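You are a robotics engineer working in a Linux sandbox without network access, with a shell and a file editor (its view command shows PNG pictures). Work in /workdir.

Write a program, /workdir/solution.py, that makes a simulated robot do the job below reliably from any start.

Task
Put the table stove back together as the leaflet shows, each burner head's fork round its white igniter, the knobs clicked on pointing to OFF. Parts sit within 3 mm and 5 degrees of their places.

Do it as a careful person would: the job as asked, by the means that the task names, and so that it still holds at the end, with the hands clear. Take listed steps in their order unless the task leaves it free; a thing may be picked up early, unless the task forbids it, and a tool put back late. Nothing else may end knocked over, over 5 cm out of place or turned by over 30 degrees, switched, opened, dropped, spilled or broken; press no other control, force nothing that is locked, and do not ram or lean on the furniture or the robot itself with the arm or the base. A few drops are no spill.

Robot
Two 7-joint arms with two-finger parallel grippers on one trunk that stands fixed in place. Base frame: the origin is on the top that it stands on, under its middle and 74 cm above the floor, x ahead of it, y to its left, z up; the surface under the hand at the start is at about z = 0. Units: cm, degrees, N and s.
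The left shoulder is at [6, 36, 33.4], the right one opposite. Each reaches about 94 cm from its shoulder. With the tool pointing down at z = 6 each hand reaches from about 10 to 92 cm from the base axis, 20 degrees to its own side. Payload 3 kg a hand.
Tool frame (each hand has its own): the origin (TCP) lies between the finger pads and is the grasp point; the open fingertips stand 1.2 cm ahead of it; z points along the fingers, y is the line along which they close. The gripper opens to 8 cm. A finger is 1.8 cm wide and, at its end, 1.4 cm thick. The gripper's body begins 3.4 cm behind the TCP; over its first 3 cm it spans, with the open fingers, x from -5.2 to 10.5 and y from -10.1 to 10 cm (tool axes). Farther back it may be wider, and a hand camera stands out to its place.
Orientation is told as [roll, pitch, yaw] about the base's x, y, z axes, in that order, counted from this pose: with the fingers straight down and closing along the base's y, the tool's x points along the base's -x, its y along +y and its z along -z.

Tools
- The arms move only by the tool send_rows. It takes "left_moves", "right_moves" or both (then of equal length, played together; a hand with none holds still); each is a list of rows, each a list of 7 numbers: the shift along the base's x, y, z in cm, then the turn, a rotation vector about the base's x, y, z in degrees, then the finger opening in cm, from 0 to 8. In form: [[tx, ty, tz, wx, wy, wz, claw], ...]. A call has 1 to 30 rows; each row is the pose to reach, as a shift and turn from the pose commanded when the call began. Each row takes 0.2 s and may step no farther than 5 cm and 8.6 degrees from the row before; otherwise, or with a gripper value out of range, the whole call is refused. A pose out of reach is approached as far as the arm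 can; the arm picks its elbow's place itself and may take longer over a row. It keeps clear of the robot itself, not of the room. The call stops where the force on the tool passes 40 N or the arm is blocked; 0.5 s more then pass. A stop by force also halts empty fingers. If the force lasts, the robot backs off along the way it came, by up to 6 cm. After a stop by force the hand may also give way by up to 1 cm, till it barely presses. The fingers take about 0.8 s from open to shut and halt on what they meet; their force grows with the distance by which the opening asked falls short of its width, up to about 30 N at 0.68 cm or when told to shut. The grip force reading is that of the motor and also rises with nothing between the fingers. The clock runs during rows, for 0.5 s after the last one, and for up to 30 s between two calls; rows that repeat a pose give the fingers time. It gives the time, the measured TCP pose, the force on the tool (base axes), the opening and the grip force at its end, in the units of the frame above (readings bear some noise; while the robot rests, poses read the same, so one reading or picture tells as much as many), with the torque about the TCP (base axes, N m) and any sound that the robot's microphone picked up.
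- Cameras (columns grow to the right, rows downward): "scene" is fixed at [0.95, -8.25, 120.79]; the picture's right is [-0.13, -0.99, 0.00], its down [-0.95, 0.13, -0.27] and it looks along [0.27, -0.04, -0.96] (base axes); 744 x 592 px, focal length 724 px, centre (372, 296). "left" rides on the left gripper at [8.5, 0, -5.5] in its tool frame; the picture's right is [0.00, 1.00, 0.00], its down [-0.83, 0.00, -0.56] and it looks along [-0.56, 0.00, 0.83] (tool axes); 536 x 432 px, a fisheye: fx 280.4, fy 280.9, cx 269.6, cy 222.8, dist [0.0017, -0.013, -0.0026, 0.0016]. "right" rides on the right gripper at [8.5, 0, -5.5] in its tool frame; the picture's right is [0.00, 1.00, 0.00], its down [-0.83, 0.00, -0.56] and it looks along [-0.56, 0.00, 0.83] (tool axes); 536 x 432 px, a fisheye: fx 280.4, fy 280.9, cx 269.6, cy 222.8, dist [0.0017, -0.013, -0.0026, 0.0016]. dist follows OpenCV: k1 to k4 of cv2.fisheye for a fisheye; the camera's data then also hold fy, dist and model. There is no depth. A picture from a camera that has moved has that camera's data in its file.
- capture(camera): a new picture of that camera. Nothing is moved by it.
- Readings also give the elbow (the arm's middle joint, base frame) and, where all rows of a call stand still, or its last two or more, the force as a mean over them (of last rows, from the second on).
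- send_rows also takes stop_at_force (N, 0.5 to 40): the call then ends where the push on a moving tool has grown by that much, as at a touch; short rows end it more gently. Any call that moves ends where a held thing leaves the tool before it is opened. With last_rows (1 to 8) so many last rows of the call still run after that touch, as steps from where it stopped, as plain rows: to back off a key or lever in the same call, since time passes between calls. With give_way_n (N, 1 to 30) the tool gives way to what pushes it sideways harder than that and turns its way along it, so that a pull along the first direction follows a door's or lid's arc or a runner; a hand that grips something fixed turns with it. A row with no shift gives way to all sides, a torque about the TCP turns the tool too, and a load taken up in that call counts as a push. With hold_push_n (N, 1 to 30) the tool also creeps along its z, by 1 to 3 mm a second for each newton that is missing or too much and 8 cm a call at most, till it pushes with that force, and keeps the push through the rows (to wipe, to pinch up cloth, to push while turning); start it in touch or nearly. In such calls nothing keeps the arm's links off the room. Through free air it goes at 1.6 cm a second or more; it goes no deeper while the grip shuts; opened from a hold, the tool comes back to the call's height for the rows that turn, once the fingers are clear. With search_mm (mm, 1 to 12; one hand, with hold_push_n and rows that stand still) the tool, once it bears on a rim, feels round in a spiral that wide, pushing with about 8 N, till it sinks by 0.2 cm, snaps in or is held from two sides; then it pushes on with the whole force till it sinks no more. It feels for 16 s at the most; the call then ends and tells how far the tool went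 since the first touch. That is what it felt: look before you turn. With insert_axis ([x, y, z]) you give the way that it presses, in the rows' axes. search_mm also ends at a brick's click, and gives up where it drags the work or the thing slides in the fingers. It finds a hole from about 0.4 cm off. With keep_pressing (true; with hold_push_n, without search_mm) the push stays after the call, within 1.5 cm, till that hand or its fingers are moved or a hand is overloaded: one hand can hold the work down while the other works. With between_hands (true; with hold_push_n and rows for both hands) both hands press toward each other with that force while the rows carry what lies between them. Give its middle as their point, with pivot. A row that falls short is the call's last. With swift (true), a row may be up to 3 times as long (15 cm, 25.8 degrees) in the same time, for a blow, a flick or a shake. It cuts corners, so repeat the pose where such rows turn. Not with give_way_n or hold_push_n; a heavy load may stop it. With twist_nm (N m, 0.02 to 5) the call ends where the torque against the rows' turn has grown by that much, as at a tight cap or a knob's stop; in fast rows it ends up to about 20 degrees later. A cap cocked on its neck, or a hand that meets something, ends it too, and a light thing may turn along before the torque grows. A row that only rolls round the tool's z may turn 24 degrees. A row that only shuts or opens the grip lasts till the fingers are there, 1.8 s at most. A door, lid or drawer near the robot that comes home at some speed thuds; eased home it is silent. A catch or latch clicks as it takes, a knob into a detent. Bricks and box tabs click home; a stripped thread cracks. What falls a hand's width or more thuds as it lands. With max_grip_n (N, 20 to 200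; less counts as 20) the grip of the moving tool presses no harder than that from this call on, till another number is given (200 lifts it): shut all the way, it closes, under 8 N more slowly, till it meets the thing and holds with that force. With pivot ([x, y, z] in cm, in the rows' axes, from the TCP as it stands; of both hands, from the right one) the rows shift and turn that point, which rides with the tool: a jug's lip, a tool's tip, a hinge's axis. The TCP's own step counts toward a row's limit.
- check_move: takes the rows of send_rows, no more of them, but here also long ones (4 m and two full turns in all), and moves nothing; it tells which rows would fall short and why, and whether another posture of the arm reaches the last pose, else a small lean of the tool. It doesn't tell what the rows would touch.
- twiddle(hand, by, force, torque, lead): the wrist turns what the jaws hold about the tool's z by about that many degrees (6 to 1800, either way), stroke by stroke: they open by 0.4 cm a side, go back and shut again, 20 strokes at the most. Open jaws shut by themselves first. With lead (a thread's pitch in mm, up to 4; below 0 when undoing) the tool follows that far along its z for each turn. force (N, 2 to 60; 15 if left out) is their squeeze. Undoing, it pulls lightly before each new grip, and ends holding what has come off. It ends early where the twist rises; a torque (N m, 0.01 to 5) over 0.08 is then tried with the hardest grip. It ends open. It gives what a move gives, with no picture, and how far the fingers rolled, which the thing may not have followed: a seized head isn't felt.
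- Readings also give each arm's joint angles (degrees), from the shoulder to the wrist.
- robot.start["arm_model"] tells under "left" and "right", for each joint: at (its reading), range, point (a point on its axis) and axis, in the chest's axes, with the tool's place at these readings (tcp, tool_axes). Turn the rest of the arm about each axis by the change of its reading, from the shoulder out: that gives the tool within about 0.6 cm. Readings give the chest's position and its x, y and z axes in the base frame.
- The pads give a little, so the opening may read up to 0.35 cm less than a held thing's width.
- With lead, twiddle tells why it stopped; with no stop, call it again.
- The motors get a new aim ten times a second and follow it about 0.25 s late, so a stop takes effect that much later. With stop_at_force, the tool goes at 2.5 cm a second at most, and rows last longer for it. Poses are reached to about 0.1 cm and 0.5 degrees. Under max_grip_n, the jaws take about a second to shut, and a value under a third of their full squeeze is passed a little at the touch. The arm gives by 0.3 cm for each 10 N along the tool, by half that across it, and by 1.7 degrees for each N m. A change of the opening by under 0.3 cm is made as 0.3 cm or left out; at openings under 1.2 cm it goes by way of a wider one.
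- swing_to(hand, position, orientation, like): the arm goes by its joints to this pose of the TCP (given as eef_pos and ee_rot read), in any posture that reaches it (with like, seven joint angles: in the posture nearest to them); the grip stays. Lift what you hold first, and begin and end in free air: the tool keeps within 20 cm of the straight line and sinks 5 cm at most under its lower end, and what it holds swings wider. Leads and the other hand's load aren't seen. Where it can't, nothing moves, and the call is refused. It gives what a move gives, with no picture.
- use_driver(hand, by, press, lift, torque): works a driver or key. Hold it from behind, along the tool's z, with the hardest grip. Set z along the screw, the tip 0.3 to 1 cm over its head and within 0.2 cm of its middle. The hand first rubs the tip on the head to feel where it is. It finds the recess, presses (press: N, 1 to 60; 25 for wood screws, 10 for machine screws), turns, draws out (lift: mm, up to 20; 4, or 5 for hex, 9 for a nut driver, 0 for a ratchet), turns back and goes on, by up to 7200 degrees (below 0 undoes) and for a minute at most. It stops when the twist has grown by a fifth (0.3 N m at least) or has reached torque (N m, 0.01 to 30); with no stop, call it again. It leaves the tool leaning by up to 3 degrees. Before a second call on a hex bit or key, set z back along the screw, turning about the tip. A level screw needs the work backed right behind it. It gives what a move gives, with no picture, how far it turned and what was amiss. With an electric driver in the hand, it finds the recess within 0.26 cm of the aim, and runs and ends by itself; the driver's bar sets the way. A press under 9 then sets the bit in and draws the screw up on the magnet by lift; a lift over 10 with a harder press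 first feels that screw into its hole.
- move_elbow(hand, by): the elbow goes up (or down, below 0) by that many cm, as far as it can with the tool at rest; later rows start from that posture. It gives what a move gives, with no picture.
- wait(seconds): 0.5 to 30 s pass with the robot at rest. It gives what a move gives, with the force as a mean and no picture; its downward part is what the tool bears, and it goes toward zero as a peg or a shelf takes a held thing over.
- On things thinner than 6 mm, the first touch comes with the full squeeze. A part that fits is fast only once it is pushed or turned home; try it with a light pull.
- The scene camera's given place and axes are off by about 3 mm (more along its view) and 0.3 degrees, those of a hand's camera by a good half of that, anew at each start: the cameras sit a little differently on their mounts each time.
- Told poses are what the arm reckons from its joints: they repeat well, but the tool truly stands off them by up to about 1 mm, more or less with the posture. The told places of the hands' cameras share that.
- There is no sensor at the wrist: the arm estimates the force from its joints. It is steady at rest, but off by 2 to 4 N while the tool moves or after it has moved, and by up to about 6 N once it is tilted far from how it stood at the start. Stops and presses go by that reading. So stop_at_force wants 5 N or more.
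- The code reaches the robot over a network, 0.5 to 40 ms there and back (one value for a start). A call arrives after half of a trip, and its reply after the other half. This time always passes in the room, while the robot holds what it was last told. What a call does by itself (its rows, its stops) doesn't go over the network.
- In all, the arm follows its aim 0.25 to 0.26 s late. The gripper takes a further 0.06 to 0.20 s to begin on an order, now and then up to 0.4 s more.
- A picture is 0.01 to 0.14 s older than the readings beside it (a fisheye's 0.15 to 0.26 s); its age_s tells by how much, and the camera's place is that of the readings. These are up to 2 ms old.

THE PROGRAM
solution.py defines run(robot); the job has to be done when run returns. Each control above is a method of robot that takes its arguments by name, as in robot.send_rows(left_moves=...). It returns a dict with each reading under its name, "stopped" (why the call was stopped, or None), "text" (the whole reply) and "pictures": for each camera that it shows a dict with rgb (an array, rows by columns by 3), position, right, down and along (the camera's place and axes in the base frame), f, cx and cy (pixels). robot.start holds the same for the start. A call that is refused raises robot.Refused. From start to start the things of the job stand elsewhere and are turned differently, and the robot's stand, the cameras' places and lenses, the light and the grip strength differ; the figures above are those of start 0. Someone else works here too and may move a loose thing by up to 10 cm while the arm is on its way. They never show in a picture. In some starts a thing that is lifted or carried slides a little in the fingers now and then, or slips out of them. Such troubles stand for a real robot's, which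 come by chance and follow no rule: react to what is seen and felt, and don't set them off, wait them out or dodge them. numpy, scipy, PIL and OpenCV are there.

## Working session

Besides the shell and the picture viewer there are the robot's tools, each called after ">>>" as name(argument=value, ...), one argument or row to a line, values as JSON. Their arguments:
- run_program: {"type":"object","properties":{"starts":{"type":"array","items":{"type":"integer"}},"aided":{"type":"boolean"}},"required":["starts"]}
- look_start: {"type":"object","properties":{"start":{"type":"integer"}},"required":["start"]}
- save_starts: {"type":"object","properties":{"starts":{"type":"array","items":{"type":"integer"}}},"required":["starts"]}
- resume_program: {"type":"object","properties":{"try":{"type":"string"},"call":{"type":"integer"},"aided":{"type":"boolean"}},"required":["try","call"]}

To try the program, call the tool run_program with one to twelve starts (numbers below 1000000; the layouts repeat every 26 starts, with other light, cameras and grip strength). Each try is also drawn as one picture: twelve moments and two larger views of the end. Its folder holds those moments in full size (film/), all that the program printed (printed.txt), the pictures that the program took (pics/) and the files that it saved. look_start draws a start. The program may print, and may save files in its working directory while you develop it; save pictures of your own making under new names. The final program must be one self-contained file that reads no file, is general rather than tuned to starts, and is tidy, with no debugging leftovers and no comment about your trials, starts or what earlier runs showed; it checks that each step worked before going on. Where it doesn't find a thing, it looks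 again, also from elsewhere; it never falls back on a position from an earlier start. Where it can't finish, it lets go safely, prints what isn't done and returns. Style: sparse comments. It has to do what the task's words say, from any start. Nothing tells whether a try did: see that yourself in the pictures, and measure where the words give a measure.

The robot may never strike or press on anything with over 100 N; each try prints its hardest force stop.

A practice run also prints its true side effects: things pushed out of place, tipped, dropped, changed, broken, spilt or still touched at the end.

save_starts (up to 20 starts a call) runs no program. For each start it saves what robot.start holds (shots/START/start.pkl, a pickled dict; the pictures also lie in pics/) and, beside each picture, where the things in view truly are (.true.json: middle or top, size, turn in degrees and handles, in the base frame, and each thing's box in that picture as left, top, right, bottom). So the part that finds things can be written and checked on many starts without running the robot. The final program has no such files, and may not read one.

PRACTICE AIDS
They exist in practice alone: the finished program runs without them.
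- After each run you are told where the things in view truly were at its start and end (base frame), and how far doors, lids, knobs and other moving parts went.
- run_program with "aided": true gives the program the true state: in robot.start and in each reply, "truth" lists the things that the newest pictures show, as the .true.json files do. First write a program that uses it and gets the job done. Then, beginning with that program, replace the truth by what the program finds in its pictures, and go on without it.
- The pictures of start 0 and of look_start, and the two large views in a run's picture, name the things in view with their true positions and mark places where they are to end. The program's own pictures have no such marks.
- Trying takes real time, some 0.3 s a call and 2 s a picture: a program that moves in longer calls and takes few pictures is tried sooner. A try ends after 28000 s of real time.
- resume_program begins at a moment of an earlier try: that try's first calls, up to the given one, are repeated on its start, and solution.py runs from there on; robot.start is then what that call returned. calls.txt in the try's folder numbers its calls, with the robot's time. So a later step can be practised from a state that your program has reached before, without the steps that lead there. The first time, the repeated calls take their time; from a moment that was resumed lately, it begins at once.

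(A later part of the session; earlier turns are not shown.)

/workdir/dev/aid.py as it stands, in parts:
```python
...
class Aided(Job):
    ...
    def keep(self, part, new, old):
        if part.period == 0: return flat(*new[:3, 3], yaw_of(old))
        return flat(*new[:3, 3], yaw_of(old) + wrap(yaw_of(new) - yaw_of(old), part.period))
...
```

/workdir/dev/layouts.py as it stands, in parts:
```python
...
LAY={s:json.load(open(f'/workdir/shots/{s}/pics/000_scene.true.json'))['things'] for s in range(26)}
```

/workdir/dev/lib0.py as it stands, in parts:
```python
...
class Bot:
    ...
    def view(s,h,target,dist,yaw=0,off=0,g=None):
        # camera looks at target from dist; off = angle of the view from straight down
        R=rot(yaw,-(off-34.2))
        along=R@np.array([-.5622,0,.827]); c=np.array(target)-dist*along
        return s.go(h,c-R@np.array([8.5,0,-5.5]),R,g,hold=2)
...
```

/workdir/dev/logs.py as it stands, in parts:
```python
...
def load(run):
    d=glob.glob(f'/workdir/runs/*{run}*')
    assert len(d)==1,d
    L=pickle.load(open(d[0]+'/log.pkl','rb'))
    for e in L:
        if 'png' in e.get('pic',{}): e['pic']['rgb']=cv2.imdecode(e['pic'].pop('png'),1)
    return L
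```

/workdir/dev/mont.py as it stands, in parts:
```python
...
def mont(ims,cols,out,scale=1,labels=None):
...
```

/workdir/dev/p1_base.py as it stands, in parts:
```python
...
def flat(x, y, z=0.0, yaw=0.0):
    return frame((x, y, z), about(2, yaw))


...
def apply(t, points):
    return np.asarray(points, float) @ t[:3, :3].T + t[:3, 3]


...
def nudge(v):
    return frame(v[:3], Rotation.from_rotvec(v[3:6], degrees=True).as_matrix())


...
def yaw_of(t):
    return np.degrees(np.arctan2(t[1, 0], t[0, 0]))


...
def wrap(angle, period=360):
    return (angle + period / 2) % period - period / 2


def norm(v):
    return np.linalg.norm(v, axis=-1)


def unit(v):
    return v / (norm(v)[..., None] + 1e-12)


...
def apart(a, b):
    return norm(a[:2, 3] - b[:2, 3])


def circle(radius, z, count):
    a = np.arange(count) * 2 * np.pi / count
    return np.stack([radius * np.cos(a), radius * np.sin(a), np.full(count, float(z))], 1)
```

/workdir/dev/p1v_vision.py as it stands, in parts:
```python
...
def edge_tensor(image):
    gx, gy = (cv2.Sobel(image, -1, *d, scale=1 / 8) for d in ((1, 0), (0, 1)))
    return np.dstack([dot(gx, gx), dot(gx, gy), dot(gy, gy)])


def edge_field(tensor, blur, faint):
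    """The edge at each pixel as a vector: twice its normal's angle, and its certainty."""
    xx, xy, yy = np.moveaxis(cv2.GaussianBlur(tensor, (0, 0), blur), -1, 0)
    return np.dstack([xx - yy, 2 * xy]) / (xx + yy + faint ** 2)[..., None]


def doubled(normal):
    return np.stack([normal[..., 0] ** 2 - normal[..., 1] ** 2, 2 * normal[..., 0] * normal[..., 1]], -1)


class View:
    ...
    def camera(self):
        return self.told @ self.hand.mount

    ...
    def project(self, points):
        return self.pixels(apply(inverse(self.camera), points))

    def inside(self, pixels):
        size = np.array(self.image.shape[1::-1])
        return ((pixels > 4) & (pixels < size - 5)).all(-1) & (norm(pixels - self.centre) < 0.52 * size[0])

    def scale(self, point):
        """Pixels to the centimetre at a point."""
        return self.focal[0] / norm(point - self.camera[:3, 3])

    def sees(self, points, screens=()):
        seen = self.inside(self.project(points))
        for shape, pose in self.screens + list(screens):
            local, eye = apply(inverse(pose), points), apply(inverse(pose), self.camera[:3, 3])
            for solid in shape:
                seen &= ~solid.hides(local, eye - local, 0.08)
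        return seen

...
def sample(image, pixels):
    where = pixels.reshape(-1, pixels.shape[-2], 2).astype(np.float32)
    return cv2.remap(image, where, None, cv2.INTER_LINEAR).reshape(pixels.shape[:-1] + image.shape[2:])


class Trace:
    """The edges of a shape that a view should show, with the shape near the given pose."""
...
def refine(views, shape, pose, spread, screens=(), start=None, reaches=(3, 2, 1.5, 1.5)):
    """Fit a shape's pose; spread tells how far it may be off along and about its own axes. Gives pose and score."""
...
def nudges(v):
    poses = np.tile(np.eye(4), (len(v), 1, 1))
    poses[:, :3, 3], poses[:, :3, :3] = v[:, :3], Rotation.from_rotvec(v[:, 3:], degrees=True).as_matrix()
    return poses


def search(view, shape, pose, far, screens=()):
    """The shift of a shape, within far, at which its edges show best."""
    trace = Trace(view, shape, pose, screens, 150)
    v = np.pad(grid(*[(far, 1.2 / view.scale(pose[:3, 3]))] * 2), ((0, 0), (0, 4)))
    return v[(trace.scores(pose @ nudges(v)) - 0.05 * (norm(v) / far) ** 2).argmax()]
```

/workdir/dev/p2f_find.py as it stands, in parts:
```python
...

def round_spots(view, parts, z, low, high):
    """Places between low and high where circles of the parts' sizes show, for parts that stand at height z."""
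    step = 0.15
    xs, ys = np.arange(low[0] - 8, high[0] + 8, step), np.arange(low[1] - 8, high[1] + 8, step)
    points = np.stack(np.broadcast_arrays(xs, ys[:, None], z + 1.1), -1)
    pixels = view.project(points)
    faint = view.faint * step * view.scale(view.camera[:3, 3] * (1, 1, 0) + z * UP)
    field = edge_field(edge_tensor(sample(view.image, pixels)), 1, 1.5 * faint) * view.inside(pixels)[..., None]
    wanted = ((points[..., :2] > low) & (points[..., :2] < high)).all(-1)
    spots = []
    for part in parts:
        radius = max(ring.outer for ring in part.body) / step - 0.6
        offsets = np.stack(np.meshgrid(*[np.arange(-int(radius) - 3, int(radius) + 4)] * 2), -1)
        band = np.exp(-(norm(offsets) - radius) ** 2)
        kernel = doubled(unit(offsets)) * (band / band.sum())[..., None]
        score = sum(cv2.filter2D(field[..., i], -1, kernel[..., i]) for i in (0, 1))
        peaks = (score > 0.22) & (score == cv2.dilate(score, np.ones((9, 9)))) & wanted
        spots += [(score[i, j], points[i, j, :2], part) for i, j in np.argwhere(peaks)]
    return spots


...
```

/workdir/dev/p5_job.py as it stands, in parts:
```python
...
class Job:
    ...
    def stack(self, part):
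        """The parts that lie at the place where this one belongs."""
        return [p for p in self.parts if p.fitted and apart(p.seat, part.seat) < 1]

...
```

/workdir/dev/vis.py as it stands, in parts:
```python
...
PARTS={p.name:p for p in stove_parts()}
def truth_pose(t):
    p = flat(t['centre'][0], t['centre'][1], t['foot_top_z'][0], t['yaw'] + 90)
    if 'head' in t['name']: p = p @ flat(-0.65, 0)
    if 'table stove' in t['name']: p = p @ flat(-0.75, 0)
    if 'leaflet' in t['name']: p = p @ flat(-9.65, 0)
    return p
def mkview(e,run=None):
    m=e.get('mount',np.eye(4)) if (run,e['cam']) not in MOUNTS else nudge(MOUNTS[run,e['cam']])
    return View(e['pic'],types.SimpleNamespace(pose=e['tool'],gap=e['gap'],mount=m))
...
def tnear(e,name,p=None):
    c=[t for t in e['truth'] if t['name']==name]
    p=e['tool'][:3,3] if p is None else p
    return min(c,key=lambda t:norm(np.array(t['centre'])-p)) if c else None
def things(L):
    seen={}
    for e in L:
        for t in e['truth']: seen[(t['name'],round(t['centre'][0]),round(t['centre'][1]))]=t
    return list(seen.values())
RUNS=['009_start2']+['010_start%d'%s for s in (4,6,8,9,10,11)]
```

```bash
cd /workdir/dev && cat p5_job.py aid.py
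```

```text
# ---------------------------------------------------------------- the job

CRUISE = 13.5
LEANS = [(0,), (12, -12), (22, -24), (-36,)]


class Job:
    def __init__(self, robot):
        self.robot, self.reply = robot, robot.start
        self.hands = [Hand(self, "right"), Hand(self, "left")]
        self.parts = stove_parts()
        self.stove, self.leaflet, self.sides = None, None, [-52.0, 90.0]

    # ---- moving about

    def space(self, hand, opening=None, load=None, hold=None, skip=()):
        other = next(h for h in self.hands if h is not hand)
        posture = PARKED if opening else other.q
        if not opening:
            opening, load, hold = hand.gap, hand.load, hand.hold
        extra = finger_balls(opening)
        if load:
            balls = load.balls()
            extra = np.vstack([extra, np.column_stack([apply(hold, balls[:, :3]), balls[:, 3]])])
        posts = [(*p.pose[:2, 3], p.radius, p.pose[2, 3] + p.height) for p in self.parts
                 if p.pose is not None and p is not load and p not in skip]
        if self.stove is not None and not any(p.fitted for p in skip):
            posts += [(*apply(self.stove @ p.seat, (x, 0, 0))[:2], 0.7, TOP + 2) for p in self.parts
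                      if p.kind == "pan" and not p.fitted and p is not load for x in (0, 3)]
        others = np.vstack([other.arm.balls(posture, finger_balls(8)), other.arm.foot])
        return Space(hand.arm, others, self.sides, self.stove, self.leaflet, posts, extra)

    def travel(self, hand, q, skip=()):
        if np.abs(q - hand.q).max() < 0.3:
            return
        stops = self.space(hand, skip=skip).route(hand.q, q, 12 if hand.load else 30)
        if stops is None:
            raise Trouble(f"no free way for the {hand.name} arm")
        for stop in stops:
            hand.swing(stop)

    def park(self, hand):
        if not hand.parked:
            self.travel(hand, PARKED)

    def employ(self, hand):
        self.park(next(h for h in self.hands if h is not hand))

    def go(self, hand, pose, skip=()):
        run, _ = self.space(hand, skip=skip).reach([pose], hand.q)
        if run is None:
            raise Trouble(f"the {hand.name} hand cannot get there")
        self.travel(hand, run[0], skip)

    # ---- planning

    def stack(self, part):
        """The parts that lie at the place where this one belongs."""
        return [p for p in self.parts if p.fitted and apart(p.seat, part.seat) < 1]

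    def pick_poses(self, part, tool):
        down = part.pose @ tool
        above = part.height + 0.7 - (tool[2, 3] - TIP)
        return [raised(down, max(CRUISE - part.pose[2, 3], 6)), raised(down, above), down]

    def place_poses(self, part, seat, tool):
        down = seat @ tool
        aside = np.zeros(3)
        if part.kind == "pan":
            aside = unit((seat - down)[:3, 3] * (1, 1, 0)) * (part.radius + 1.5)
        return [flat(*aside[:2], 6.5) @ down, raised(down, 2.6), down]

    def seats(self, part, tool):
        """The places on the stove that are alike for this part."""
        if part.period:
            return [self.stove @ part.seat @ flat(0, 0, 0, yaw) for yaw in range(0, 360, part.period)]
        yaws = range(0, 360, 90 if part.kind == "ring" else 30)
        return [self.stove @ part.seat @ flat(0, 0, 0, yaw - yaw_of(tool @ DOWN)) for yaw in yaws]

    def place_run(self, hand, part, grip, tool, near=None):
        space = self.space(hand, grip.opening, skip=self.stack(part) + [part])
        options = [(seat, *space.reach(self.place_poses(part, seat, tool), near)) for seat in self.seats(part, tool)]
        return min(options, key=lambda option: option[2])

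    def plan(self, part, barred):
        """The hand, grip and lean that suit both the part's place on the table and its place on the stove."""
        best, least = None, np.inf
        for level, leans in enumerate(LEANS):
            for hand, lean in product(self.hands, leans):
                placing = {}
                for grip in part.grips:
                    if (hand, grip, lean) in barred:
                        continue
                    space = self.space(hand, grip.opening, skip=self.stack(part) * part.fitted + [part])
                    cost = space.reach(self.pick_poses(part, grip.tool(lean)), hand.q)[1]
                    cost += grip.drawback + 1.5 * level + 0.5 * hand.parked
                    if cost < least:
                        key = grip.site, grip.angle % (part.period or 1)
                        if key not in placing:
                            placing[key] = self.place_run(hand, part, grip, grip.tool(lean))[2]
                        if cost + placing[key] < least:
                            best, least = (hand, grip, lean), cost + placing[key]
            if least < 7 + level:
                break
        if best is None:
            raise Trouble(f"no way to grip the {part.name}")
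        return best

    # ---- handling

    def pick(self, part, hand, grip, lean):
        tool = grip.tool(lean)
        self.employ(hand)
        hand.fingers(grip.opening)
        for stage in (0, 1):
            run, _ = self.space(hand, grip.opening, skip=[part]).reach(self.pick_poses(part, tool), hand.q)
            if run is None:
                raise Trouble(f"the {part.name} is out of reach")
            self.travel(hand, run[stage], skip=[part] * stage)
            before = part.pose
            self.locate(hand, part)
            if apart(before, part.pose) > 2:
                raise Trouble(f"the {part.name} has been moved")
        hover, above, down = self.pick_poses(part, tool)
        hand.move(above)
        if hand.move(down, 0.3, stop_at_force=8):
            hand.move(above)
            raise Trouble(f"the fingers met something at the {part.name}")
        hand.fingers(0)
        if abs(hand.gap + 0.15 - grip.width) > 0.45:
            hand.fingers(grip.opening)
            hand.move(above)
            raise Trouble(f"the fingers missed the {part.name}")
        hand.load, hand.grip, hand.hold = part, grip, inverse(hand.pose) @ part.pose
        if hand.move(raised(hand.pose, 3), 0.8):
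            raise Trouble(f"the {part.name} did not come up")
        self.travel(hand, run[0])

    def place(self, hand, part):
        seat, run, cost = self.place_run(hand, part, hand.grip, inverse(hand.hold), hand.q)
        if run is None:
            raise Trouble(f"the {part.name} cannot be brought to its place")
        self.travel(hand, run[0])
        seat = self.sight(hand, part, seat)
        self.inspect(hand, part)
        hand.move(raised(seat, 2.6) @ inverse(hand.hold), 1.5)
        self.inspect(hand, part)
        down = seat @ inverse(hand.hold)
        hand.move(raised(down, 2.4))
        if part.kind == "knob":
            hand.move(raised(down, -0.2), 0.15, stop_at_force=6)
            hand.move(raised(down, -1.0), 0.1, stop_at_force=22)
        else:
            hand.move(raised(down, -0.6), 0.15, stop_at_force=6)
        hand.fingers(hand.grip.width + 0.8)
        part.pose, part.fitted, hand.load = hand.pose @ hand.hold, True, None
        hand.move(raised(hand.pose, 6.5), 1.2)
        self.verify(hand, part)

    def assemble(self):
        self.survey()
        for part in self.parts:
            barred = set()
            for attempt in range(4):
                try:
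                    hand, grip, lean = self.plan(part, barred)
                    self.pick(part, hand, grip, lean)
                    self.place(hand, part)
                    break
                except Trouble as trouble:
                    print(trouble)
                    self.recover()
        for hand in self.hands:
            self.park(hand)




import pickle, time
class View:
    def __init__(self, r, hand): self.pic = r['pictures'][hand.name]; self.truth = r['truth']
LOG = []
def truth_pose(t):
    p = flat(t['centre'][0], t['centre'][1], t['foot_top_z'][0], t['yaw'] + 90)
    if 'head' in t['name']: p = p @ flat(-0.65, 0)
    if 'table stove' in t['name']: p = p @ flat(-0.75, 0)
    return p
SURVEY = [(56, 36, 0), (56, -6, 0), (56, -38, 0), (30, -38, 0), (28, -4, 0), (30, 36, 0)]
class Aided(Job):
    def snap(self, hand, tag, part=None):
        v = hand.look(); pic = dict(v.pic); pic['png'] = cv2.imencode('.png', pic.pop('rgb'))[1]
        self.tr = v.truth
        LOG.append(dict(tag=tag, part=part and part.name, cam=hand.name, pic=pic, truth=self.tr, tool=hand.pose, gap=hand.gap, t=self.reply['t'],
                        hold=hand.hold if hand.load else None, fitted=[p.name for p in self.parts if p.fitted], seat=part and part.seat))
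    def tpose(self, part, near):
        c = [truth_pose(t) for t in self.tr if t['name'] == part.name]
        if not c: raise Trouble('no truth for ' + part.name)
        return min(c, key=lambda p: apart(p, near))
    def survey(self):
        for h in self.hands: self.park(h)
        seen = {}
        for x, y, yaw in SURVEY:
            hand = self.hands[y > 0]
            self.employ(hand); self.go(hand, hand_pose(x, y, 34, yaw, -20)); self.snap(hand, 'survey')
            for t in self.tr: seen[(t['name'], round(t['centre'][0]), round(t['centre'][1]))] = t
        ts = list(seen.values())
        self.stove = truth_pose(next(t for t in ts if t['name'] == 'table stove'))
        lf = next(t for t in ts if t['name'] == 'leaflet'); self.leaflet = truth_pose(lf) @ flat(-9.65, 0); self.sides[0] = lf['centre'][1] - 57
        for p in self.parts:
            t = next((t for t in ts if t['name'] == p.name), None)
            if t is None: print('unseen', p.name); continue
            ts.remove(t); p.pose = truth_pose(t)
        self.sides[0] = min(self.sides[0], min(p.pose[1, 3] for p in self.parts if p.pose is not None) - 6.2)
        for hand in self.hands[::-1]:
            self.employ(hand)
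            for x, y, z, yaw in ((-3, 0, 24, 0), (2, 4, 17, -90 * hand.arm.side), (2, -4, 17, 90 * hand.arm.side)):
                y *= hand.arm.side
                self.go(hand, self.stove @ hand_pose(x, y, z, yaw, 0)); self.snap(hand, 'stove')
    def keep(self, part, new, old):
        if part.period == 0: return flat(*new[:3, 3], yaw_of(old))
        return flat(*new[:3, 3], yaw_of(old) + wrap(yaw_of(new) - yaw_of(old), part.period))
    def locate(self, hand, part):
        self.snap(hand, 'locate', part); part.pose = self.keep(part, self.tpose(part, part.pose), part.pose)
    def sight(self, hand, part, seat):
        self.snap(hand, 'sight', part)
        new = truth_pose(next(t for t in self.tr if t['name'] == 'table stove'))
        seat = new @ inverse(self.stove) @ seat; self.stove = new
        return seat
    def inspect(self, hand, part):
        if LOG[-1]['tag'] != 'sight' or LOG[-1].get('used'): self.snap(hand, 'inspect', part)
        LOG[-1]['used'] = True
        old = hand.pose @ hand.hold
        new = self.keep(part, self.tpose(part, old), old)
        t = min((t for t in self.tr if t['name'] == part.name), key=lambda t: norm(np.array(t['centre']) - old[:3, 3]))
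        print('  in hand', np.round((new - old)[:3, 3], 2), round(wrap(yaw_of(new) - yaw_of(old)), 1), 'tilt', t['tilt'], 'gap', hand.gap)
        if norm((new - old)[:3, 3]) > 3: raise Trouble('lost')
        hand.hold = inverse(hand.pose) @ new
    def verify(self, hand, part):
        self.snap(hand, 'verify', part)
        seat = self.stove @ part.seat
        new = self.keep(part, self.tpose(part, seat), seat)
        t = min((t for t in self.tr if t['name'] == part.name), key=lambda t: norm(np.array(t['centre']) - seat[:3, 3]))
        print('VERIFY', part.name, np.round((inverse(seat) @ new)[:3, 3], 2), round(wrap(yaw_of(new) - yaw_of(seat)), 1), 'tilt', t['tilt'], t['foot_top_z'])
        part.pose = new
    def plan(self, part, barred):
        t = time.process_time(); p = Job.plan(self, part, barred)
        print('PLAN', part.name, np.round(part.pose[:2, 3]), p[0].name, p[1].angle, p[1].site, p[2], 'cpu %.1f' % (time.process_time() - t), 't', self.reply['t']); return p
    def recover(self):
        for h in self.hands:
            if h.load:
                part = h.load
                self.snap(h, 'lost', part); h.fingers(8); h.load = None
                h.move(raised(h.pose, 3)); self.snap(h, 'lost', part)
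                print('  lost', [t for t in self.tr if t['name'] == part.name])
                part.pose = self.tpose(part, h.pose)
_call = Hand.call
def call(self, control, **a):
    s = _call(self, control, **a); r = self.job.reply
    extra = [l for l in r['text'].split('\n') if not l.startswith(('t:', 'left_', 'right_', 'chest', 'head pan', 'truth')) and 'joints allow' not in l]
    extra = [l for l in extra if not l.startswith('stopped')]
    if s or extra:
        print('   ', control, 't', r['t'], 'z %.2f' % self.pose[2, 3], 'F', r[self.name + '_ft_force'], 'gap', self.gap, '|', s and s.split('): ')[-1][:60], '|', str(extra)[:260])
    return s
Hand.call = call
def run(robot):
    try:
        Aided(robot).assemble()
    finally:
        pickle.dump(LOG, open('log.pkl', 'wb'))
        print(' ' * 1500)
```

```bash
cd /workdir/dev && cat vis.py logs.py fake.py tfake.py layouts.py mont.py; ls ../runs; ls ../shots | head -40; ls ../start0/pics
```

```text
import sys,types,time; sys.path.insert(0,'/workdir/dev')
for f in ('p1_base','p1v_vision','p2_parts','p2f_find'): exec(compile(open(f'/workdir/dev/{f}.py').read(),f'/workdir/dev/{f}.py','exec'))
from logs import load
from mont import mont
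import cam,pickle
np.set_printoptions(precision=2,suppress=True,linewidth=200)
MOUNTS=pickle.load(open('/workdir/dev/bundle.pkl','rb'))[1]
PARTS={p.name:p for p in stove_parts()}
def truth_pose(t):
    p = flat(t['centre'][0], t['centre'][1], t['foot_top_z'][0], t['yaw'] + 90)
    if 'head' in t['name']: p = p @ flat(-0.65, 0)
    if 'table stove' in t['name']: p = p @ flat(-0.75, 0)
    if 'leaflet' in t['name']: p = p @ flat(-9.65, 0)
    return p
def mkview(e,run=None):
    m=e.get('mount',np.eye(4)) if (run,e['cam']) not in MOUNTS else nudge(MOUNTS[run,e['cam']])
    return View(e['pic'],types.SimpleNamespace(pose=e['tool'],gap=e['gap'],mount=m))
def draw(view,shape,pose,screens=(),size=300):
    t=Trace(view,shape,pose,screens); rel=inverse(view.camera)@pose; px,n=t.lines(rel)
    if not len(px): return np.zeros((size,size,3),np.uint8)
    lo,hi=px.min(0)-8,px.max(0)+8; c=(lo+hi)/2; k=size/(hi-lo).max()
    M=np.array([[-k,0,size/2+k*c[0]],[0,-k,size/2+k*c[1]]])
    im=(cv2.warpAffine(view.image,M,(size,size),flags=cv2.INTER_CUBIC).clip(0,1)**.6*255).astype(np.uint8)
    for p,w in zip(px,t.weight):
        q=M@np.append(p,1); cv2.circle(im,(int(q[0]*16),int(q[1]*16)),12,(0,255,0) if w>.5 else (255,0,255),-1,cv2.LINE_AA,4)
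    return im
def tnear(e,name,p=None):
    c=[t for t in e['truth'] if t['name']==name]
    p=e['tool'][:3,3] if p is None else p
    return min(c,key=lambda t:norm(np.array(t['centre'])-p)) if c else None
def things(L):
    seen={}
    for e in L:
        for t in e['truth']: seen[(t['name'],round(t['centre'][0]),round(t['centre'][1]))]=t
    return list(seen.values())
RUNS=['009_start2']+['010_start%d'%s for s in (4,6,8,9,10,11)]
import pickle,cv2,numpy as np,glob
def load(run):
    d=glob.glob(f'/workdir/runs/*{run}*')
    assert len(d)==1,d
    L=pickle.load(open(d[0]+'/log.pkl','rb'))
    for e in L:
        if 'png' in e.get('pic',{}): e['pic']['rgb']=cv2.imdecode(e['pic'].pop('png'),1)
    return L
# kinematic stand-in for the robot, to shake out code errors
import pickle,sys,numpy as np,copy,time
sys.path.insert(0,'/workdir'); sys.path.insert(0,'/workdir/dev')
import solution as S
from layouts import LAY
from scipy.spatial.transform import Rotation
class Fake:
    class Refused(Exception): pass
    def __init__(s,n):
        s.start=pickle.load(open(f'/workdir/shots/{n}/start.pkl','rb')); s.r=dict(s.start); s.tr=copy.deepcopy(LAY[n]); s.r['truth']=s.tr
        s.arm={h:S.Arm(s.start,h) for h in('left','right')}; s.held=None; s.n=0; s.deg=0
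    def pose(s,h): return S.frame(s.r[h+'_eef_pos'],Rotation.from_euler('xyz',s.r[h+'_ee_rot'],degrees=True).as_matrix())@S.DOWN
    def set(s,h,q):
        a=s.arm[h]; T=a.tool(q); s.r=dict(s.r); s.r[h+'_joint angles']=(q*a.sign).tolist(); s.r[h+'_eef_pos']=T[:3,3].tolist()
        s.r[h+'_ee_rot']=Rotation.from_matrix((T@S.DOWN)[:3,:3]).as_euler('xyz',degrees=True).tolist()
        if s.held and s.held[0]==h:
            t=s.held[1]; P=T@s.held[2]; t['centre']=P[:3,3].tolist(); t['yaw']=S.yaw_of(P); t['foot_top_z']=[P[2,3]-t['size'][2]/2,P[2,3]+t['size'][2]/2]
        return s.r
    def swing_to(s,hand,position,orientation,like):
        s.n+=1; s.deg+=np.abs(np.array(like)-s.r[hand+'_joint angles']).max(); return s.set(hand,np.array(like)*s.arm[hand].sign)
    def wait(s,seconds): return s.r
    def capture(s,camera): return s.r
    def check_move(s,**k): return dict(s.r,text='fine')
    def send_rows(s,left_moves=None,right_moves=None,**k):
        h='left' if left_moves else 'right'; row=np.array((left_moves or right_moves)[-1]); P=s.pose(h); a=s.arm[h]
        T=S.frame(P[:3,3]+row[:3],Rotation.from_rotvec(row[3:6],degrees=True).as_matrix()@P[:3,:3])
        Q=a.postures(T); q=np.array(s.r[h+'_joint angles'])*a.sign
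        s.set(h,Q[np.abs(Q-q).sum(1).argmin()])
        if row[6]==0 and not s.held:
            t=min(s.tr[1:-1],key=lambda t:np.linalg.norm(np.array(t['centre'])-s.job.cur.pose[:3,3]-(0,0,t['size'][2]/2))); s.held=(h,t,S.inverse(T)@S.flat(*t['centre'],t['yaw'])); s.r[h+'_finger_gap']=s.job.cur_w-.1
        elif row[6]>0: s.held=None; s.r[h+'_finger_gap']=row[6]
        return s.r
import sys; sys.path.insert(0,'/workdir/dev')
from fake import *
r=Fake(int(sys.argv[1])); j=S.Aided(r); r.job=j
p=j.pick
def pick(part,h,g,l): j.cur=part; j.cur_w=g.width; return p(part,h,g,l)
j.pick=pick
j.assemble(); print(r.n,r.deg)
import json,numpy as np
LAY={s:json.load(open(f'/workdir/shots/{s}/pics/000_scene.true.json'))['things'] for s in range(26)}
import sys,pickle,cv2,numpy as np
def mont(ims,cols,out,scale=1,labels=None):
    ims=[cv2.resize(i,None,fx=scale,fy=scale,interpolation=cv2.INTER_CUBIC) if scale!=1 else i.copy() for i in ims]
    h=max(i.shape[0] for i in ims); w=max(i.shape[1] for i in ims)
    rows=(len(ims)+cols-1)//cols
    W=np.zeros((h*rows,w*cols,3),np.uint8)
    for k,i in enumerate(ims):
        if i.ndim==2: i=np.dstack([i]*3)
        i=np.ascontiguousarray(i)
        if labels: cv2.putText(i,str(labels[k]),(3,12),0,0.42,(0,255,0),1,cv2.LINE_AA)
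        W[k//cols*h:k//cols*h+i.shape[0],k%cols*w:k%cols*w+i.shape[1]]=i
    cv2.imwrite(out,W[...,::-1])
003_start1
004_start1
005_start1
006_start3
007_start3
008_start0
008_start1
009_start2
010_start10
010_start11
010_start4
010_start6
010_start8
010_start9
0
1
10
11
12
13
14
15
16
17
18
19
2
20
21
22
23
24
25
3
4
5
6
7
8
9
000_left.json
000_left.png
000_right.json
000_right.png
000_scene.json
000_scene.png
```

View /workdir/start0/pics/000_scene.png

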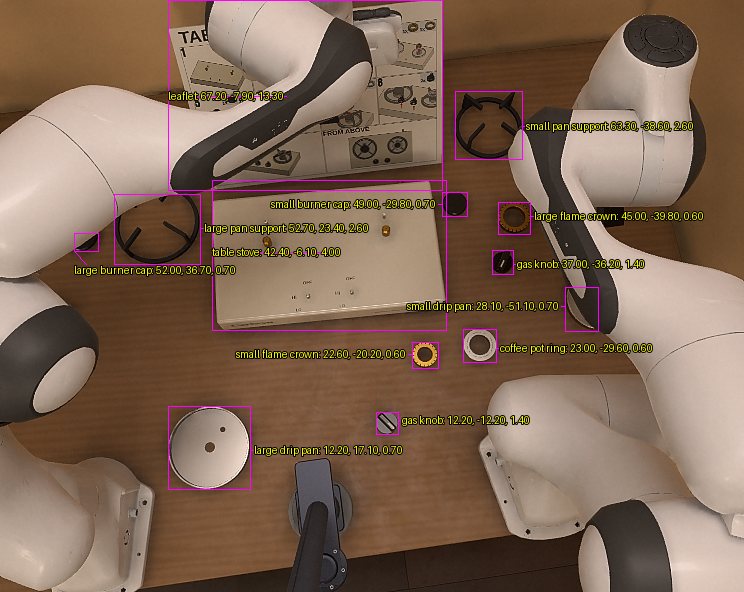

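```bash
cd /workdir/dev && cat > /tmp/t1.py <<'E'
exec(open('/workdir/dev/vis.py').read())
L=load('010_start6')
mont([e['pic']['rgb'][::-1,::-1] for e in L[:6]],3,'/tmp/a.png',1,[e['cam']+str(e['tool'][:3,3].round()) for e in L[:6]])
import layouts
P=np.array([t['centre'] for s in range(26) for t in layouts.LAY[s] if t['name'] not in('leaflet','table stove')])
print(P.min(0),P.max(0),len(P))
import matplotlib
E
python3 /tmp/t1.py 2>&1 | tail -3
```

```text
  File "/tmp/t1.py", line 7, in <module>
    import matplotlib
ModuleNotFoundError: No module named 'matplotlib'
```

View /tmp/a.png

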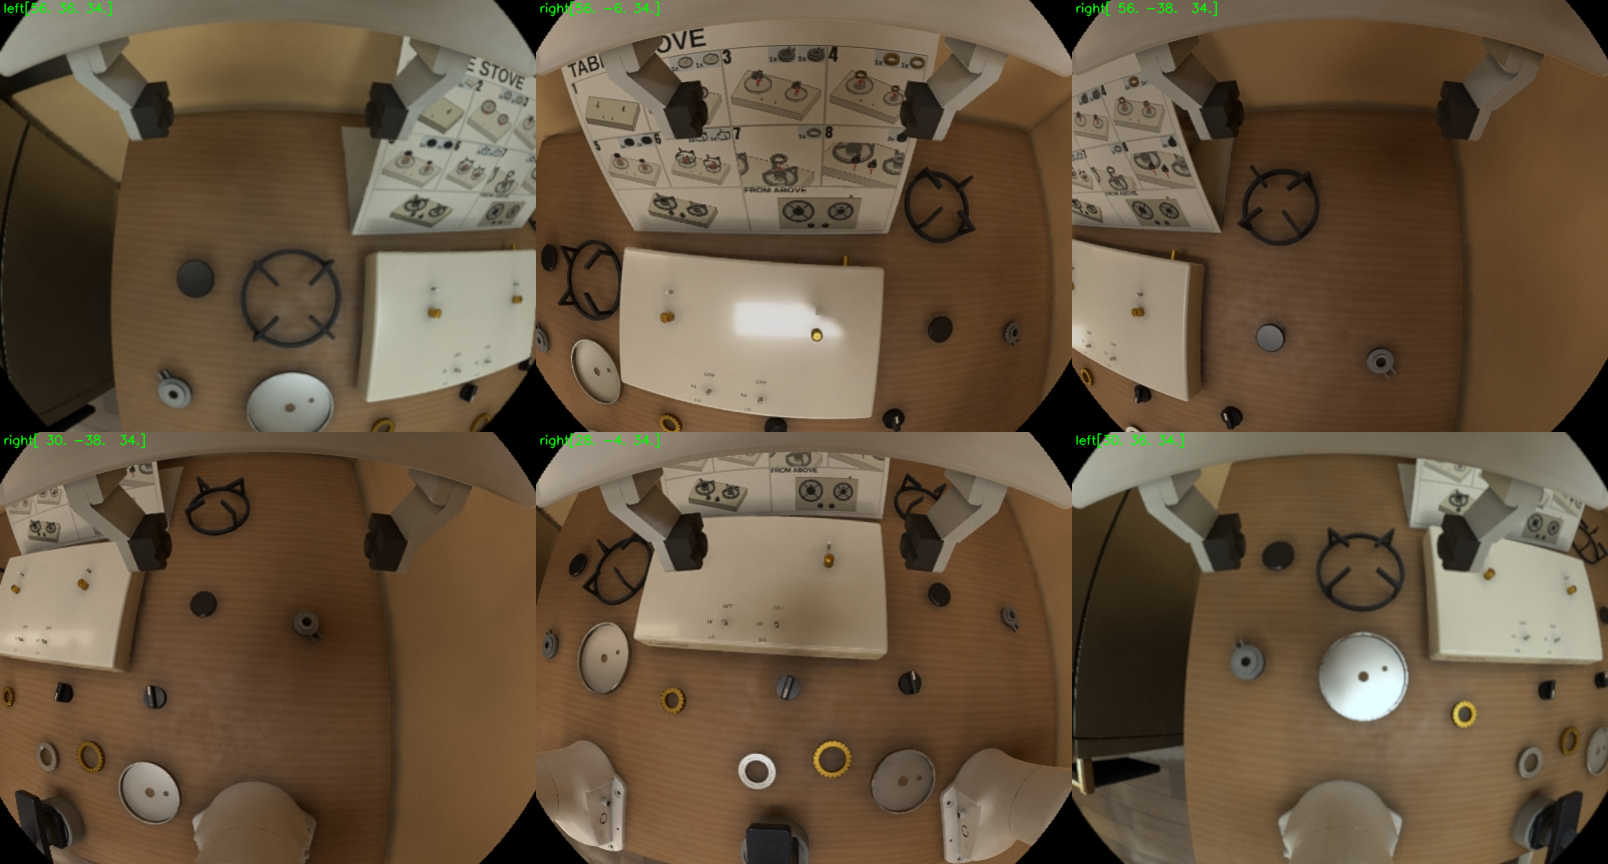

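```bash
cd /workdir/dev && cat > /tmp/t2.py <<'E'
exec(open('/workdir/dev/vis.py').read())
parts=list(PARTS.values())
for run in RUNS:
    L=load(run); views=[mkview(e) for e in L[:6]]
    T=[t for t in things(L[:6]) if t['name'] in PARTS]
    t0=time.time()
    sp=[]
    for v in views:
        c=v.camera[:3,3]
        sp.append(round_spots(v,parts,0,c[:2]-(32,30),c[:2]+(26,30)))
    print(run,'t %.1f'%(time.time()-t0),[len(s) for s in sp],len(T))
    al=[x for s in sp for x in s]
    out=[]
    for t in T:
        p=truth_pose(t)[:2,3]
        c=[(round(float(s),2),round(float(norm(xy-p)),1)) for s,xy,pt in al if norm(xy-p)<1.5 and pt.name==t['name']]
        out.append((t['name'][0]+t['name'].split()[-1],max(c) if c else None))
    print('  ',out)
    fal=sorted([(round(float(s),2),xy.round().tolist(),pt.name[0]+pt.kind) for s,xy,pt in al if min(norm(xy-truth_pose(t)[:2,3])-PARTS[t['name']].radius for t in T)>0],reverse=True)
    print('   false',len(fal),fal[:5])
E
python3 /tmp/t2.py 2>&1 | tail -30
```

```text
009_start2 t 4.2 [398, 682, 267, 165, 243, 277] 13
   [('lpan', (0.91, 0.4)), ('lhead', (0.75, 0.3)), ('lcrown', (0.84, 0.3)), ('lcap', (0.66, 0.4)), ('lsupport', (0.7, 0.7)), ('span', (0.92, 0.2)), ('shead', (0.89, 0.3)), ('scrown', (0.78, 0.5)), ('scap', (0.86, 0.5)), ('ssupport', (0.73, 0.4)), ('cring', (0.98, 0.2)), ('gknob', (0.69, 0.9)), ('gknob', (0.69, 0.3))]
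   false 1247 [(0.74, [61.0, -8.0], 'gknob'), (0.72, [60.0, -1.0], 'scap'), (0.71, [60.0, -1.0], 'scrown'), (0.7, [61.0, -8.0], 'shead'), (0.68, [60.0, -1.0], 'shead')]
010_start4 t 4.1 [410, 651, 312, 194, 215, 237] 13
   [('lpan', (0.94, 0.4)), ('lhead', (0.78, 0.3)), ('lcrown', (0.86, 0.2)), ('lcap', (0.82, 0.3)), ('lsupport', (0.76, 0.4)), ('span', (0.94, 0.4)), ('shead', (0.7, 0.4)), ('scrown', (0.85, 0.3)), ('scap', (0.78, 0.3)), ('ssupport', (0.7, 0.2)), ('cring', (0.97, 0.4)), ('gknob', (0.5, 0.3)), ('gknob', (0.73, 0.6))]
   false 1236 [(0.75, [62.0, -7.0], 'scap'), (0.72, [62.0, -7.0], 'scrown'), (0.72, [61.0, -13.0], 'gknob'), (0.68, [62.0, -7.0], 'shead'), (0.68, [62.0, -13.0], 'shead')]
010_start6 t 4.3 [440, 772, 245, 195, 248, 268] 13
   [('lpan', (0.86, 0.5)), ('lhead', (0.84, 0.4)), ('lcrown', (0.85, 0.2)), ('lcap', (0.8, 0.3)), ('lsupport', (0.76, 0.2)), ('span', (0.94, 0.6)), ('shead', (0.84, 0.4)), ('scrown', (0.91, 0.4)), ('scap', (0.89, 0.4)), ('ssupport', (0.75, 0.6)), ('cring', (0.98, 0.3)), ('gknob', (0.49, 1.0)), ('gknob', (0.68, 0.4))]
   false 1461 [(0.77, [60.0, -6.0], 'scap'), (0.76, [60.0, -6.0], 'scrown'), (0.73, [60.0, -6.0], 'shead'), (0.73, [60.0, -12.0], 'gknob'), (0.7, [60.0, -12.0], 'shead')]
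010_start8 t 4.4 [311, 754, 371, 234, 279, 309] 13
   [('lpan', (0.91, 0.3)), ('lhead', (0.84, 0.2)), ('lcrown', (0.91, 0.3)), ('lcap', (0.86, 0.1)), ('lsupport', (0.8, 0.2)), ('span', (0.93, 0.6)), ('shead', (0.9, 0.4)), ('scrown', (0.74, 0.1)), ('scap', (0.83, 0.1)), ('ssupport', (0.77, 0.6)), ('cring', (0.97, 0.5)), ('gknob', (0.39, 0.5)), ('gknob', (0.67, 0.4))]
   false 1428 [(0.73, [61.0, -16.0], 'scap'), (0.72, [61.0, -16.0], 'scrown'), (0.68, [61.0, -15.0], 'gknob'), (0.68, [61.0, -16.0], 'shead'), (0.67, [62.0, -16.0], 'lhead')]
010_start9 t 4.2 [391, 707, 288, 231, 330, 292] 13
   [('lpan', (0.74, 0.3)), ('lhead', (0.61, 0.4)), ('lcrown', (0.92, 0.1)), ('lcap', (0.86, 0.3)), ('lsupport', (0.75, 0.5)), ('span', (0.96, 0.5)), ('shead', (0.87, 0.2)), ('scrown', (0.89, 0.2)), ('scap', (0.86, 0.2)), ('ssupport', (0.78, 0.4)), ('cring', (0.96, 0.3)), ('gknob', (0.64, 0.8)), ('gknob', (0.64, 1.0))]
   false 1413 [(0.54, [72.0, -11.0], 'lhead'), (0.54, [72.0, -11.0], 'lcrown'), (0.54, [72.0, -11.0], 'cring'), (0.53, [70.0, 0.0], 'scrown'), (0.53, [52.0, -2.0], 'scap')]
010_start10 t 4.1 [210, 561, 472, 237, 227, 195] 13
   [('lpan', (0.95, 0.4)), ('lhead', (0.88, 0.3)), ('lcrown', (0.96, 0.4)), ('lcap', (0.84, 0.3)), ('lsupport', (0.7, 0.6)), ('span', (0.77, 0.4)), ('shead', (0.49, 0.4)), ('scrown', (0.87, 0.3)), ('scap', (0.8, 0.4)), ('ssupport', (0.72, 0.6)), ('cring', (0.98, 0.3)), ('gknob', (0.5, 0.4)), ('gknob', (0.58, 0.6))]
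   false 1123 [(0.67, [61.0, -30.0], 'gknob'), (0.65, [44.0, -27.0], 'gknob'), (0.64, [61.0, -30.0], 'shead'), (0.61, [61.0, -30.0], 'scrown'), (0.61, [60.0, -24.0], 'lhead')]
010_start11 t 4.1 [363, 639, 278, 243, 247, 249] 13
   [('lpan', (0.86, 0.4)), ('lhead', (0.87, 0.1)), ('lcrown', (0.79, 0.2)), ('lcap', (0.83, 0.4)), ('lsupport', (0.76, 0.3)), ('span', (0.92, 0.1)), ('shead', (0.73, 0.5)), ('scrown', (0.92, 0.2)), ('scap', (0.87, 0.5)), ('ssupport', (0.74, 0.2)), ('cring', (0.97, 0.2)), ('gknob', (0.58, 0.4)), ('gknob', (0.65, 0.7))]
   false 1208 [(0.76, [61.0, -8.0], 'scap'), (0.74, [61.0, -8.0], 'scrown'), (0.7, [61.0, -14.0], 'gknob'), (0.69, [61.0, -8.0], 'shead'), (0.67, [61.0, -14.0], 'shead')]
```

```bash
cd /workdir/dev && python3 - <<'E'
s=open('p2f_find.py').read()
i=s.index('def round_spots')
s=s[:i]+'''def round_spots(view, parts, z, screens):
    """Places where circles of the parts' sizes show, for parts that stand at height z."""
    step, eye = 0.15, view.camera[:3, 3]
    span = np.arange(-0.9 * (eye[2] - z) - 8, 0.9 * (eye[2] - z) + 8, step)
    points = np.stack(np.broadcast_arrays(eye[0] + span, eye[1] + span[:, None], z + 1.1), -1)
    pixels = view.project(points)
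    faint = 1.5 * view.faint * step * view.focal[0] / (eye[2] - z)
    field = edge_field(edge_tensor(sample(view.image, pixels)), 1, faint) * view.inside(pixels)[..., None]
    spots = []
    for part in parts:
        radius = max(ring.outer for ring in part.body) / step - 0.6
        offsets = np.stack(np.meshgrid(*[np.arange(-int(radius) - 3, int(radius) + 4)] * 2), -1)
        band = np.exp(-(norm(offsets) - radius) ** 2)
        kernel = doubled(unit(offsets)) * (band / band.sum())[..., None]
        score = sum(cv2.filter2D(field[..., i], -1, kernel[..., i]) for i in (0, 1))
        peaks = (score > 0.3) & (score == cv2.dilate(score, np.ones((11, 11))))
        seen = view.sees(points[peaks], screens)
        spots += [(s, part, flat(x, y, z)) for s, (x, y, _) in zip(score[peaks][seen], points[peaks][seen])]
    return spots


def yellowness(view, part, pose):
    ring = part.body[0]
    points = apply(pose, circle(ring.outer - 0.45, ring.top, 24))
    red, green, blue = np.median(sample(view.image, view.project(points)), 0)
    return (green - blue) / (green + 0.05)


def turn_to_fit(view, part, pose, screens=(), far=180):
    """The pose turned about its own z so that the part's key shows best."""
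    yaws = np.arange(-min(far, part.period / 2), min(far, part.period / 2), 3.0)
    scores = []
    for group in np.array_split(yaws, len(yaws) // 15 + 1):
        trace = Trace(view, part.key, pose @ flat(0, 0, 0, group.mean()), [(part.body, pose), *screens], 150)
        scores.append(trace.scores(pose @ nudges(np.outer(group, np.eye(6)[5]))) * trace.share ** 0.25)
    return pose @ flat(0, 0, 0, yaws[np.concatenate(scores).argmax()])


def match(view, part, pose, far, screens=()):
    """Fit a part that stands near a pose, however it is turned. Gives its pose and score."""
    pose = pose @ nudge(search(view, part.body, pose, far, screens))
    if part.key:
        pose = turn_to_fit(view, part, pose, screens)
    return refine([view], part.shape, pose, (0.3, 0.3, 0, 0, 0, 5 * bool(part.key)), screens, reaches=(2, 1.5))
'''
open('p2f_find.py','w').write(s)
E
cat > /tmp/t2.py <<'E'
exec(open('/workdir/dev/vis.py').read())
parts=list(PARTS.values())
rows=[]
for run in RUNS:
    L=load(run); views=[mkview(e,run) for e in L[:6]]
    TT=things(L[:6]); T=[t for t in TT if t['name'] in PARTS]
    stove=truth_pose([t for t in TT if t['name']=='table stove'][0]); lf=truth_pose([t for t in TT if t['name']=='leaflet'][0])
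    scr=[(BODY,stove),(SHEET,lf@SHEET_LEAN)]
    t0=time.time()
    al=[x for v in views for x in round_spots(v,parts,0,scr)]
    t1=time.time()
    al.sort(key=lambda s:-s[0]); keep=[]
    for s,pt,po in al:
        if not any(pt is q and apart(po,o)<1.2 for _,q,o in keep): keep.append((s,pt,po))
    for s,pt,po in keep:
        vs=[(v.scale(po[:3,3])*Trace(v,pt.body,po,scr).share**2,i) for i,v in enumerate(views)]
        vs.sort(reverse=True); res=[]
        for w,i in vs[:2]:
            if w<2: continue
            v=views[i]; p,sc=match(v,pt,po,0.7,scr); tr=Trace(v,pt.shape,p,scr)
            res.append((w,sc,tr.weight.sum()/tr.share,yellowness(v,pt,p),p))
        if not res: continue
        t=min(T,key=lambda t:apart(truth_pose(t),po)); d=apart(truth_pose(t),res[0][-1])
        rows.append(dict(run=run,spot=s,part=pt.name,true=t['name'],d=d,res=res,tp=truth_pose(t),po=po))
    print(run,'t %.1f %.1f'%(t1-t0,time.time()-t1),len(al),len(keep))
pickle.dump(rows,open('/tmp/rows.pkl','wb'))
E
python3 /tmp/t2.py 2>&1 | tail -30
cat > /tmp/t3.py <<'E'
exec(open('/workdir/dev/vis.py').read())
rows=pickle.load(open('/tmp/rows.pkl','rb'))
import collections
def sc(r): return np.average([x[1] for x in r['res']],weights=[x[0]**2 for x in r['res']])
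sh=lambda n:n[0]+n.split()[-1]
for name in PARTS:
    R=[r for r in rows if r['part']==name]
    good=[r for r in R if r['true']==name and r['d']<.5]
    print(sh(name),'n=%.0f'%good[0]['res'][0][2],'good',np.array([sc(r) for r in good]),'yel',np.array([r['res'][0][3] for r in good]))
    if PARTS[name].period: print('    dyaw',np.array([wrap(yaw_of(r['res'][0][-1])-yaw_of(r['tp']),PARTS[name].period) for r in good]))
    bad=collections.defaultdict(float)
    for r in R:
        if r not in [] and not(r['true']==name and r['d']<.5):
            k=sh(r['true']) if r['d']<PARTS[r['true']].radius else 'none'
            bad[k]=max(bad[k],round(float(sc(r)),2))
    print('    bad',sorted(bad.items(),key=lambda x:-x[1])[:6])
E
python3 /tmp/t3.py
```

```text
009_start2 t 5.7 31.3 603 383
010_start4 t 5.9 37.6 676 438
010_start6 t 6.3 35.3 738 443
010_start8 t 5.5 39.2 775 497
010_start9 t 5.2 29.3 632 400
010_start10 t 5.2 24.2 525 310
010_start11 t 5.2 29.5 625 381
lpan n=194 good [0.87 0.85 0.85 0.85 0.78 0.86 0.81] yel [0.02 0.11 0.04 0.09 0.15 0.05 0.13]
    dyaw [-143.61 -100.3  -109.99   75.73  143.39  -78.12  -62.42]
    bad [('lsupport', 0.69), ('ssupport', 0.5), ('span', 0.44), ('none', 0.36)]
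span n=198 good [0.86 0.89 0.85 0.82 0.88 0.76 0.86] yel [0.12 0.13 0.17 0.04 0.06 0.17 0.02]
    dyaw [ 102.55   83.91  -93.83  159.17 -107.98  -91.69  170.24]
    bad [('ssupport', 0.62), ('lpan', 0.5), ('none', 0.49), ('lsupport', 0.36), ('lhead', 0.32), ('cring', 0.19)]
lhead n=174 good [0.58 0.64 0.69 0.72 0.59 0.68 0.68] yel [0.07 0.11 0.05 0.05 0.09 0.08 0.08]
    dyaw [-0.84  1.73  0.54 -0.99  1.29 -0.31 -4.09]
    bad [('cring', 0.64), ('lcrown', 0.58), ('scrown', 0.54), ('shead', 0.47), ('scap', 0.44), ('lcap', 0.37)]
shead n=159 good [0.68 0.63 0.67 0.7  0.75 0.52 0.69] yel [0.09 0.15 0.07 0.05 0.09 0.11 0.11]
    dyaw [-2.9  -0.2  -0.52 -1.11 -2.06 -4.81  0.41]
    bad [('scrown', 0.62), ('lhead', 0.56), ('cring', 0.48), ('lcrown', 0.44), ('span', 0.35), ('gknob', 0.34)]
lcrown n=124 good [0.8  0.81 0.85 0.88 0.89 0.89 0.73] yel [0.6  0.6  0.57 0.41 0.53 0.4  0.59]
    bad [('cring', 0.95), ('lhead', 0.68), ('lcrown', 0.67), ('scap', 0.6), ('scrown', 0.58), ('lcap', 0.54)]
scrown n=96 good [0.75 0.77 0.8  0.71 0.81 0.84 0.83] yel [0.58 0.58 0.55 0.58 0.53 0.59 0.4 ]
    bad [('cring', 0.77), ('shead', 0.77), ('lcrown', 0.74), ('lhead', 0.68), ('scap', 0.61), ('gknob', 0.54)]
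lcap n=78 good [0.87 0.92 0.9  0.94 0.94 0.9  0.92] yel [0.09 0.16 0.09 0.07 0.12 0.07 0.12]
    bad [('cring', 0.96), ('lcrown', 0.89), ('lhead', 0.76), ('scap', 0.53), ('none', 0.52), ('ssupport', 0.51)]
scap n=51 good [0.93 0.9  0.91 0.93 0.94 0.86 0.93] yel [0.19 0.2  0.03 0.15 0.09 0.07 0.11]
    bad [('cring', 0.91), ('lcrown', 0.9), ('scrown', 0.85), ('lhead', 0.78), ('shead', 0.72), ('gknob', 0.72)]
lsupport n=471 good [0.76 0.79 0.77 0.8  0.79 0.76 0.78] yel [0.08 0.12 0.06 0.07 0.1  0.1  0.13]
    dyaw [-0.11 -0.16  0.21 -0.5   0.18 -0.45  0.1 ]
    bad [('lsupport', 0.41), ('lpan', 0.38), ('ssupport', 0.32), ('none', 0.23), ('span', 0.21)]
ssupport n=439 good [0.66 0.75 0.74 0.77 0.76 0.72 0.78] yel [0.1  0.09 0.1  0.08 0.08 0.14 0.12]
    dyaw [-0.09 -0.3   0.17 -0.05 -0.16  0.11  0.34]
    bad [('ssupport', 0.43), ('lpan', 0.33), ('span', 0.31), ('lsupport', 0.29), ('none', 0.17)]
cring n=138 good [0.91 0.9  0.89 0.92 0.84 0.9  0.93 0.91 0.84] yel [0.08 0.07 0.08 0.08 0.05 0.05 0.03 0.06 0.03]
    bad [('lcrown', 0.88), ('cring', 0.81), ('lhead', 0.72), ('scap', 0.62), ('scrown', 0.62), ('lcap', 0.51)]
gknob n=91 good [0.75 0.61 0.82 0.77 0.76 0.76 0.77 0.81 0.78 0.79 0.8  0.85 0.75 0.71 0.69 0.61 0.76 0.81 0.8  0.6 ] yel [0.07 0.12 0.07 0.09 0.06 0.03 0.02 0.09 0.05 0.03 0.14 0.1  0.11 0.06 0.1  0.07 0.07 0.12 0.09 0.09]
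    dyaw [ 179.39   -0.14    7.36   -9.68    3.43   -1.64  179.56   -1.39 -178.04  179.42   -1.03   -2.31  -11.39    2.17   -1.07  178.86  177.27   -0.7   -10.58  176.99]
    bad [('cring', 0.67), ('lcrown', 0.67), ('scap', 0.64), ('scrown', 0.6), ('shead', 0.58), ('lhead', 0.53)]
```

```bash
cd /workdir/dev && cat > /tmp/t4.py <<'E'
exec(open('/workdir/dev/vis.py').read())
ims=[];lab=[]
for run in RUNS:
    L=load(run)
    for e in L:
        if e['part']=='gas knob' and e['tag'] in('locate','verify'):
            v=mkview(e,run); t=tnear(e,'gas knob'); p=truth_pose(t)
            c=v.project(apply(p,(0,0,2))); k=150/(5.2*v.scale(p[:3,3]))
            d=v.project(apply(p,(1,0,2)))-c; a=np.degrees(np.arctan2(d[1],d[0]))
            M=cv2.getRotationMatrix2D(tuple(c),a,k); M[:,2]+=75-c
            ims.append(cv2.warpAffine(e['pic']['rgb'],M,(150,150),flags=cv2.INTER_CUBIC)); lab.append(e['tag'][0]+' %.0f'%v.scale(p[:3,3]))
mont(ims[:40],10,'/tmp/a.png',1,lab)
E
python3 /tmp/t4.py
```

```text
(no output)
```

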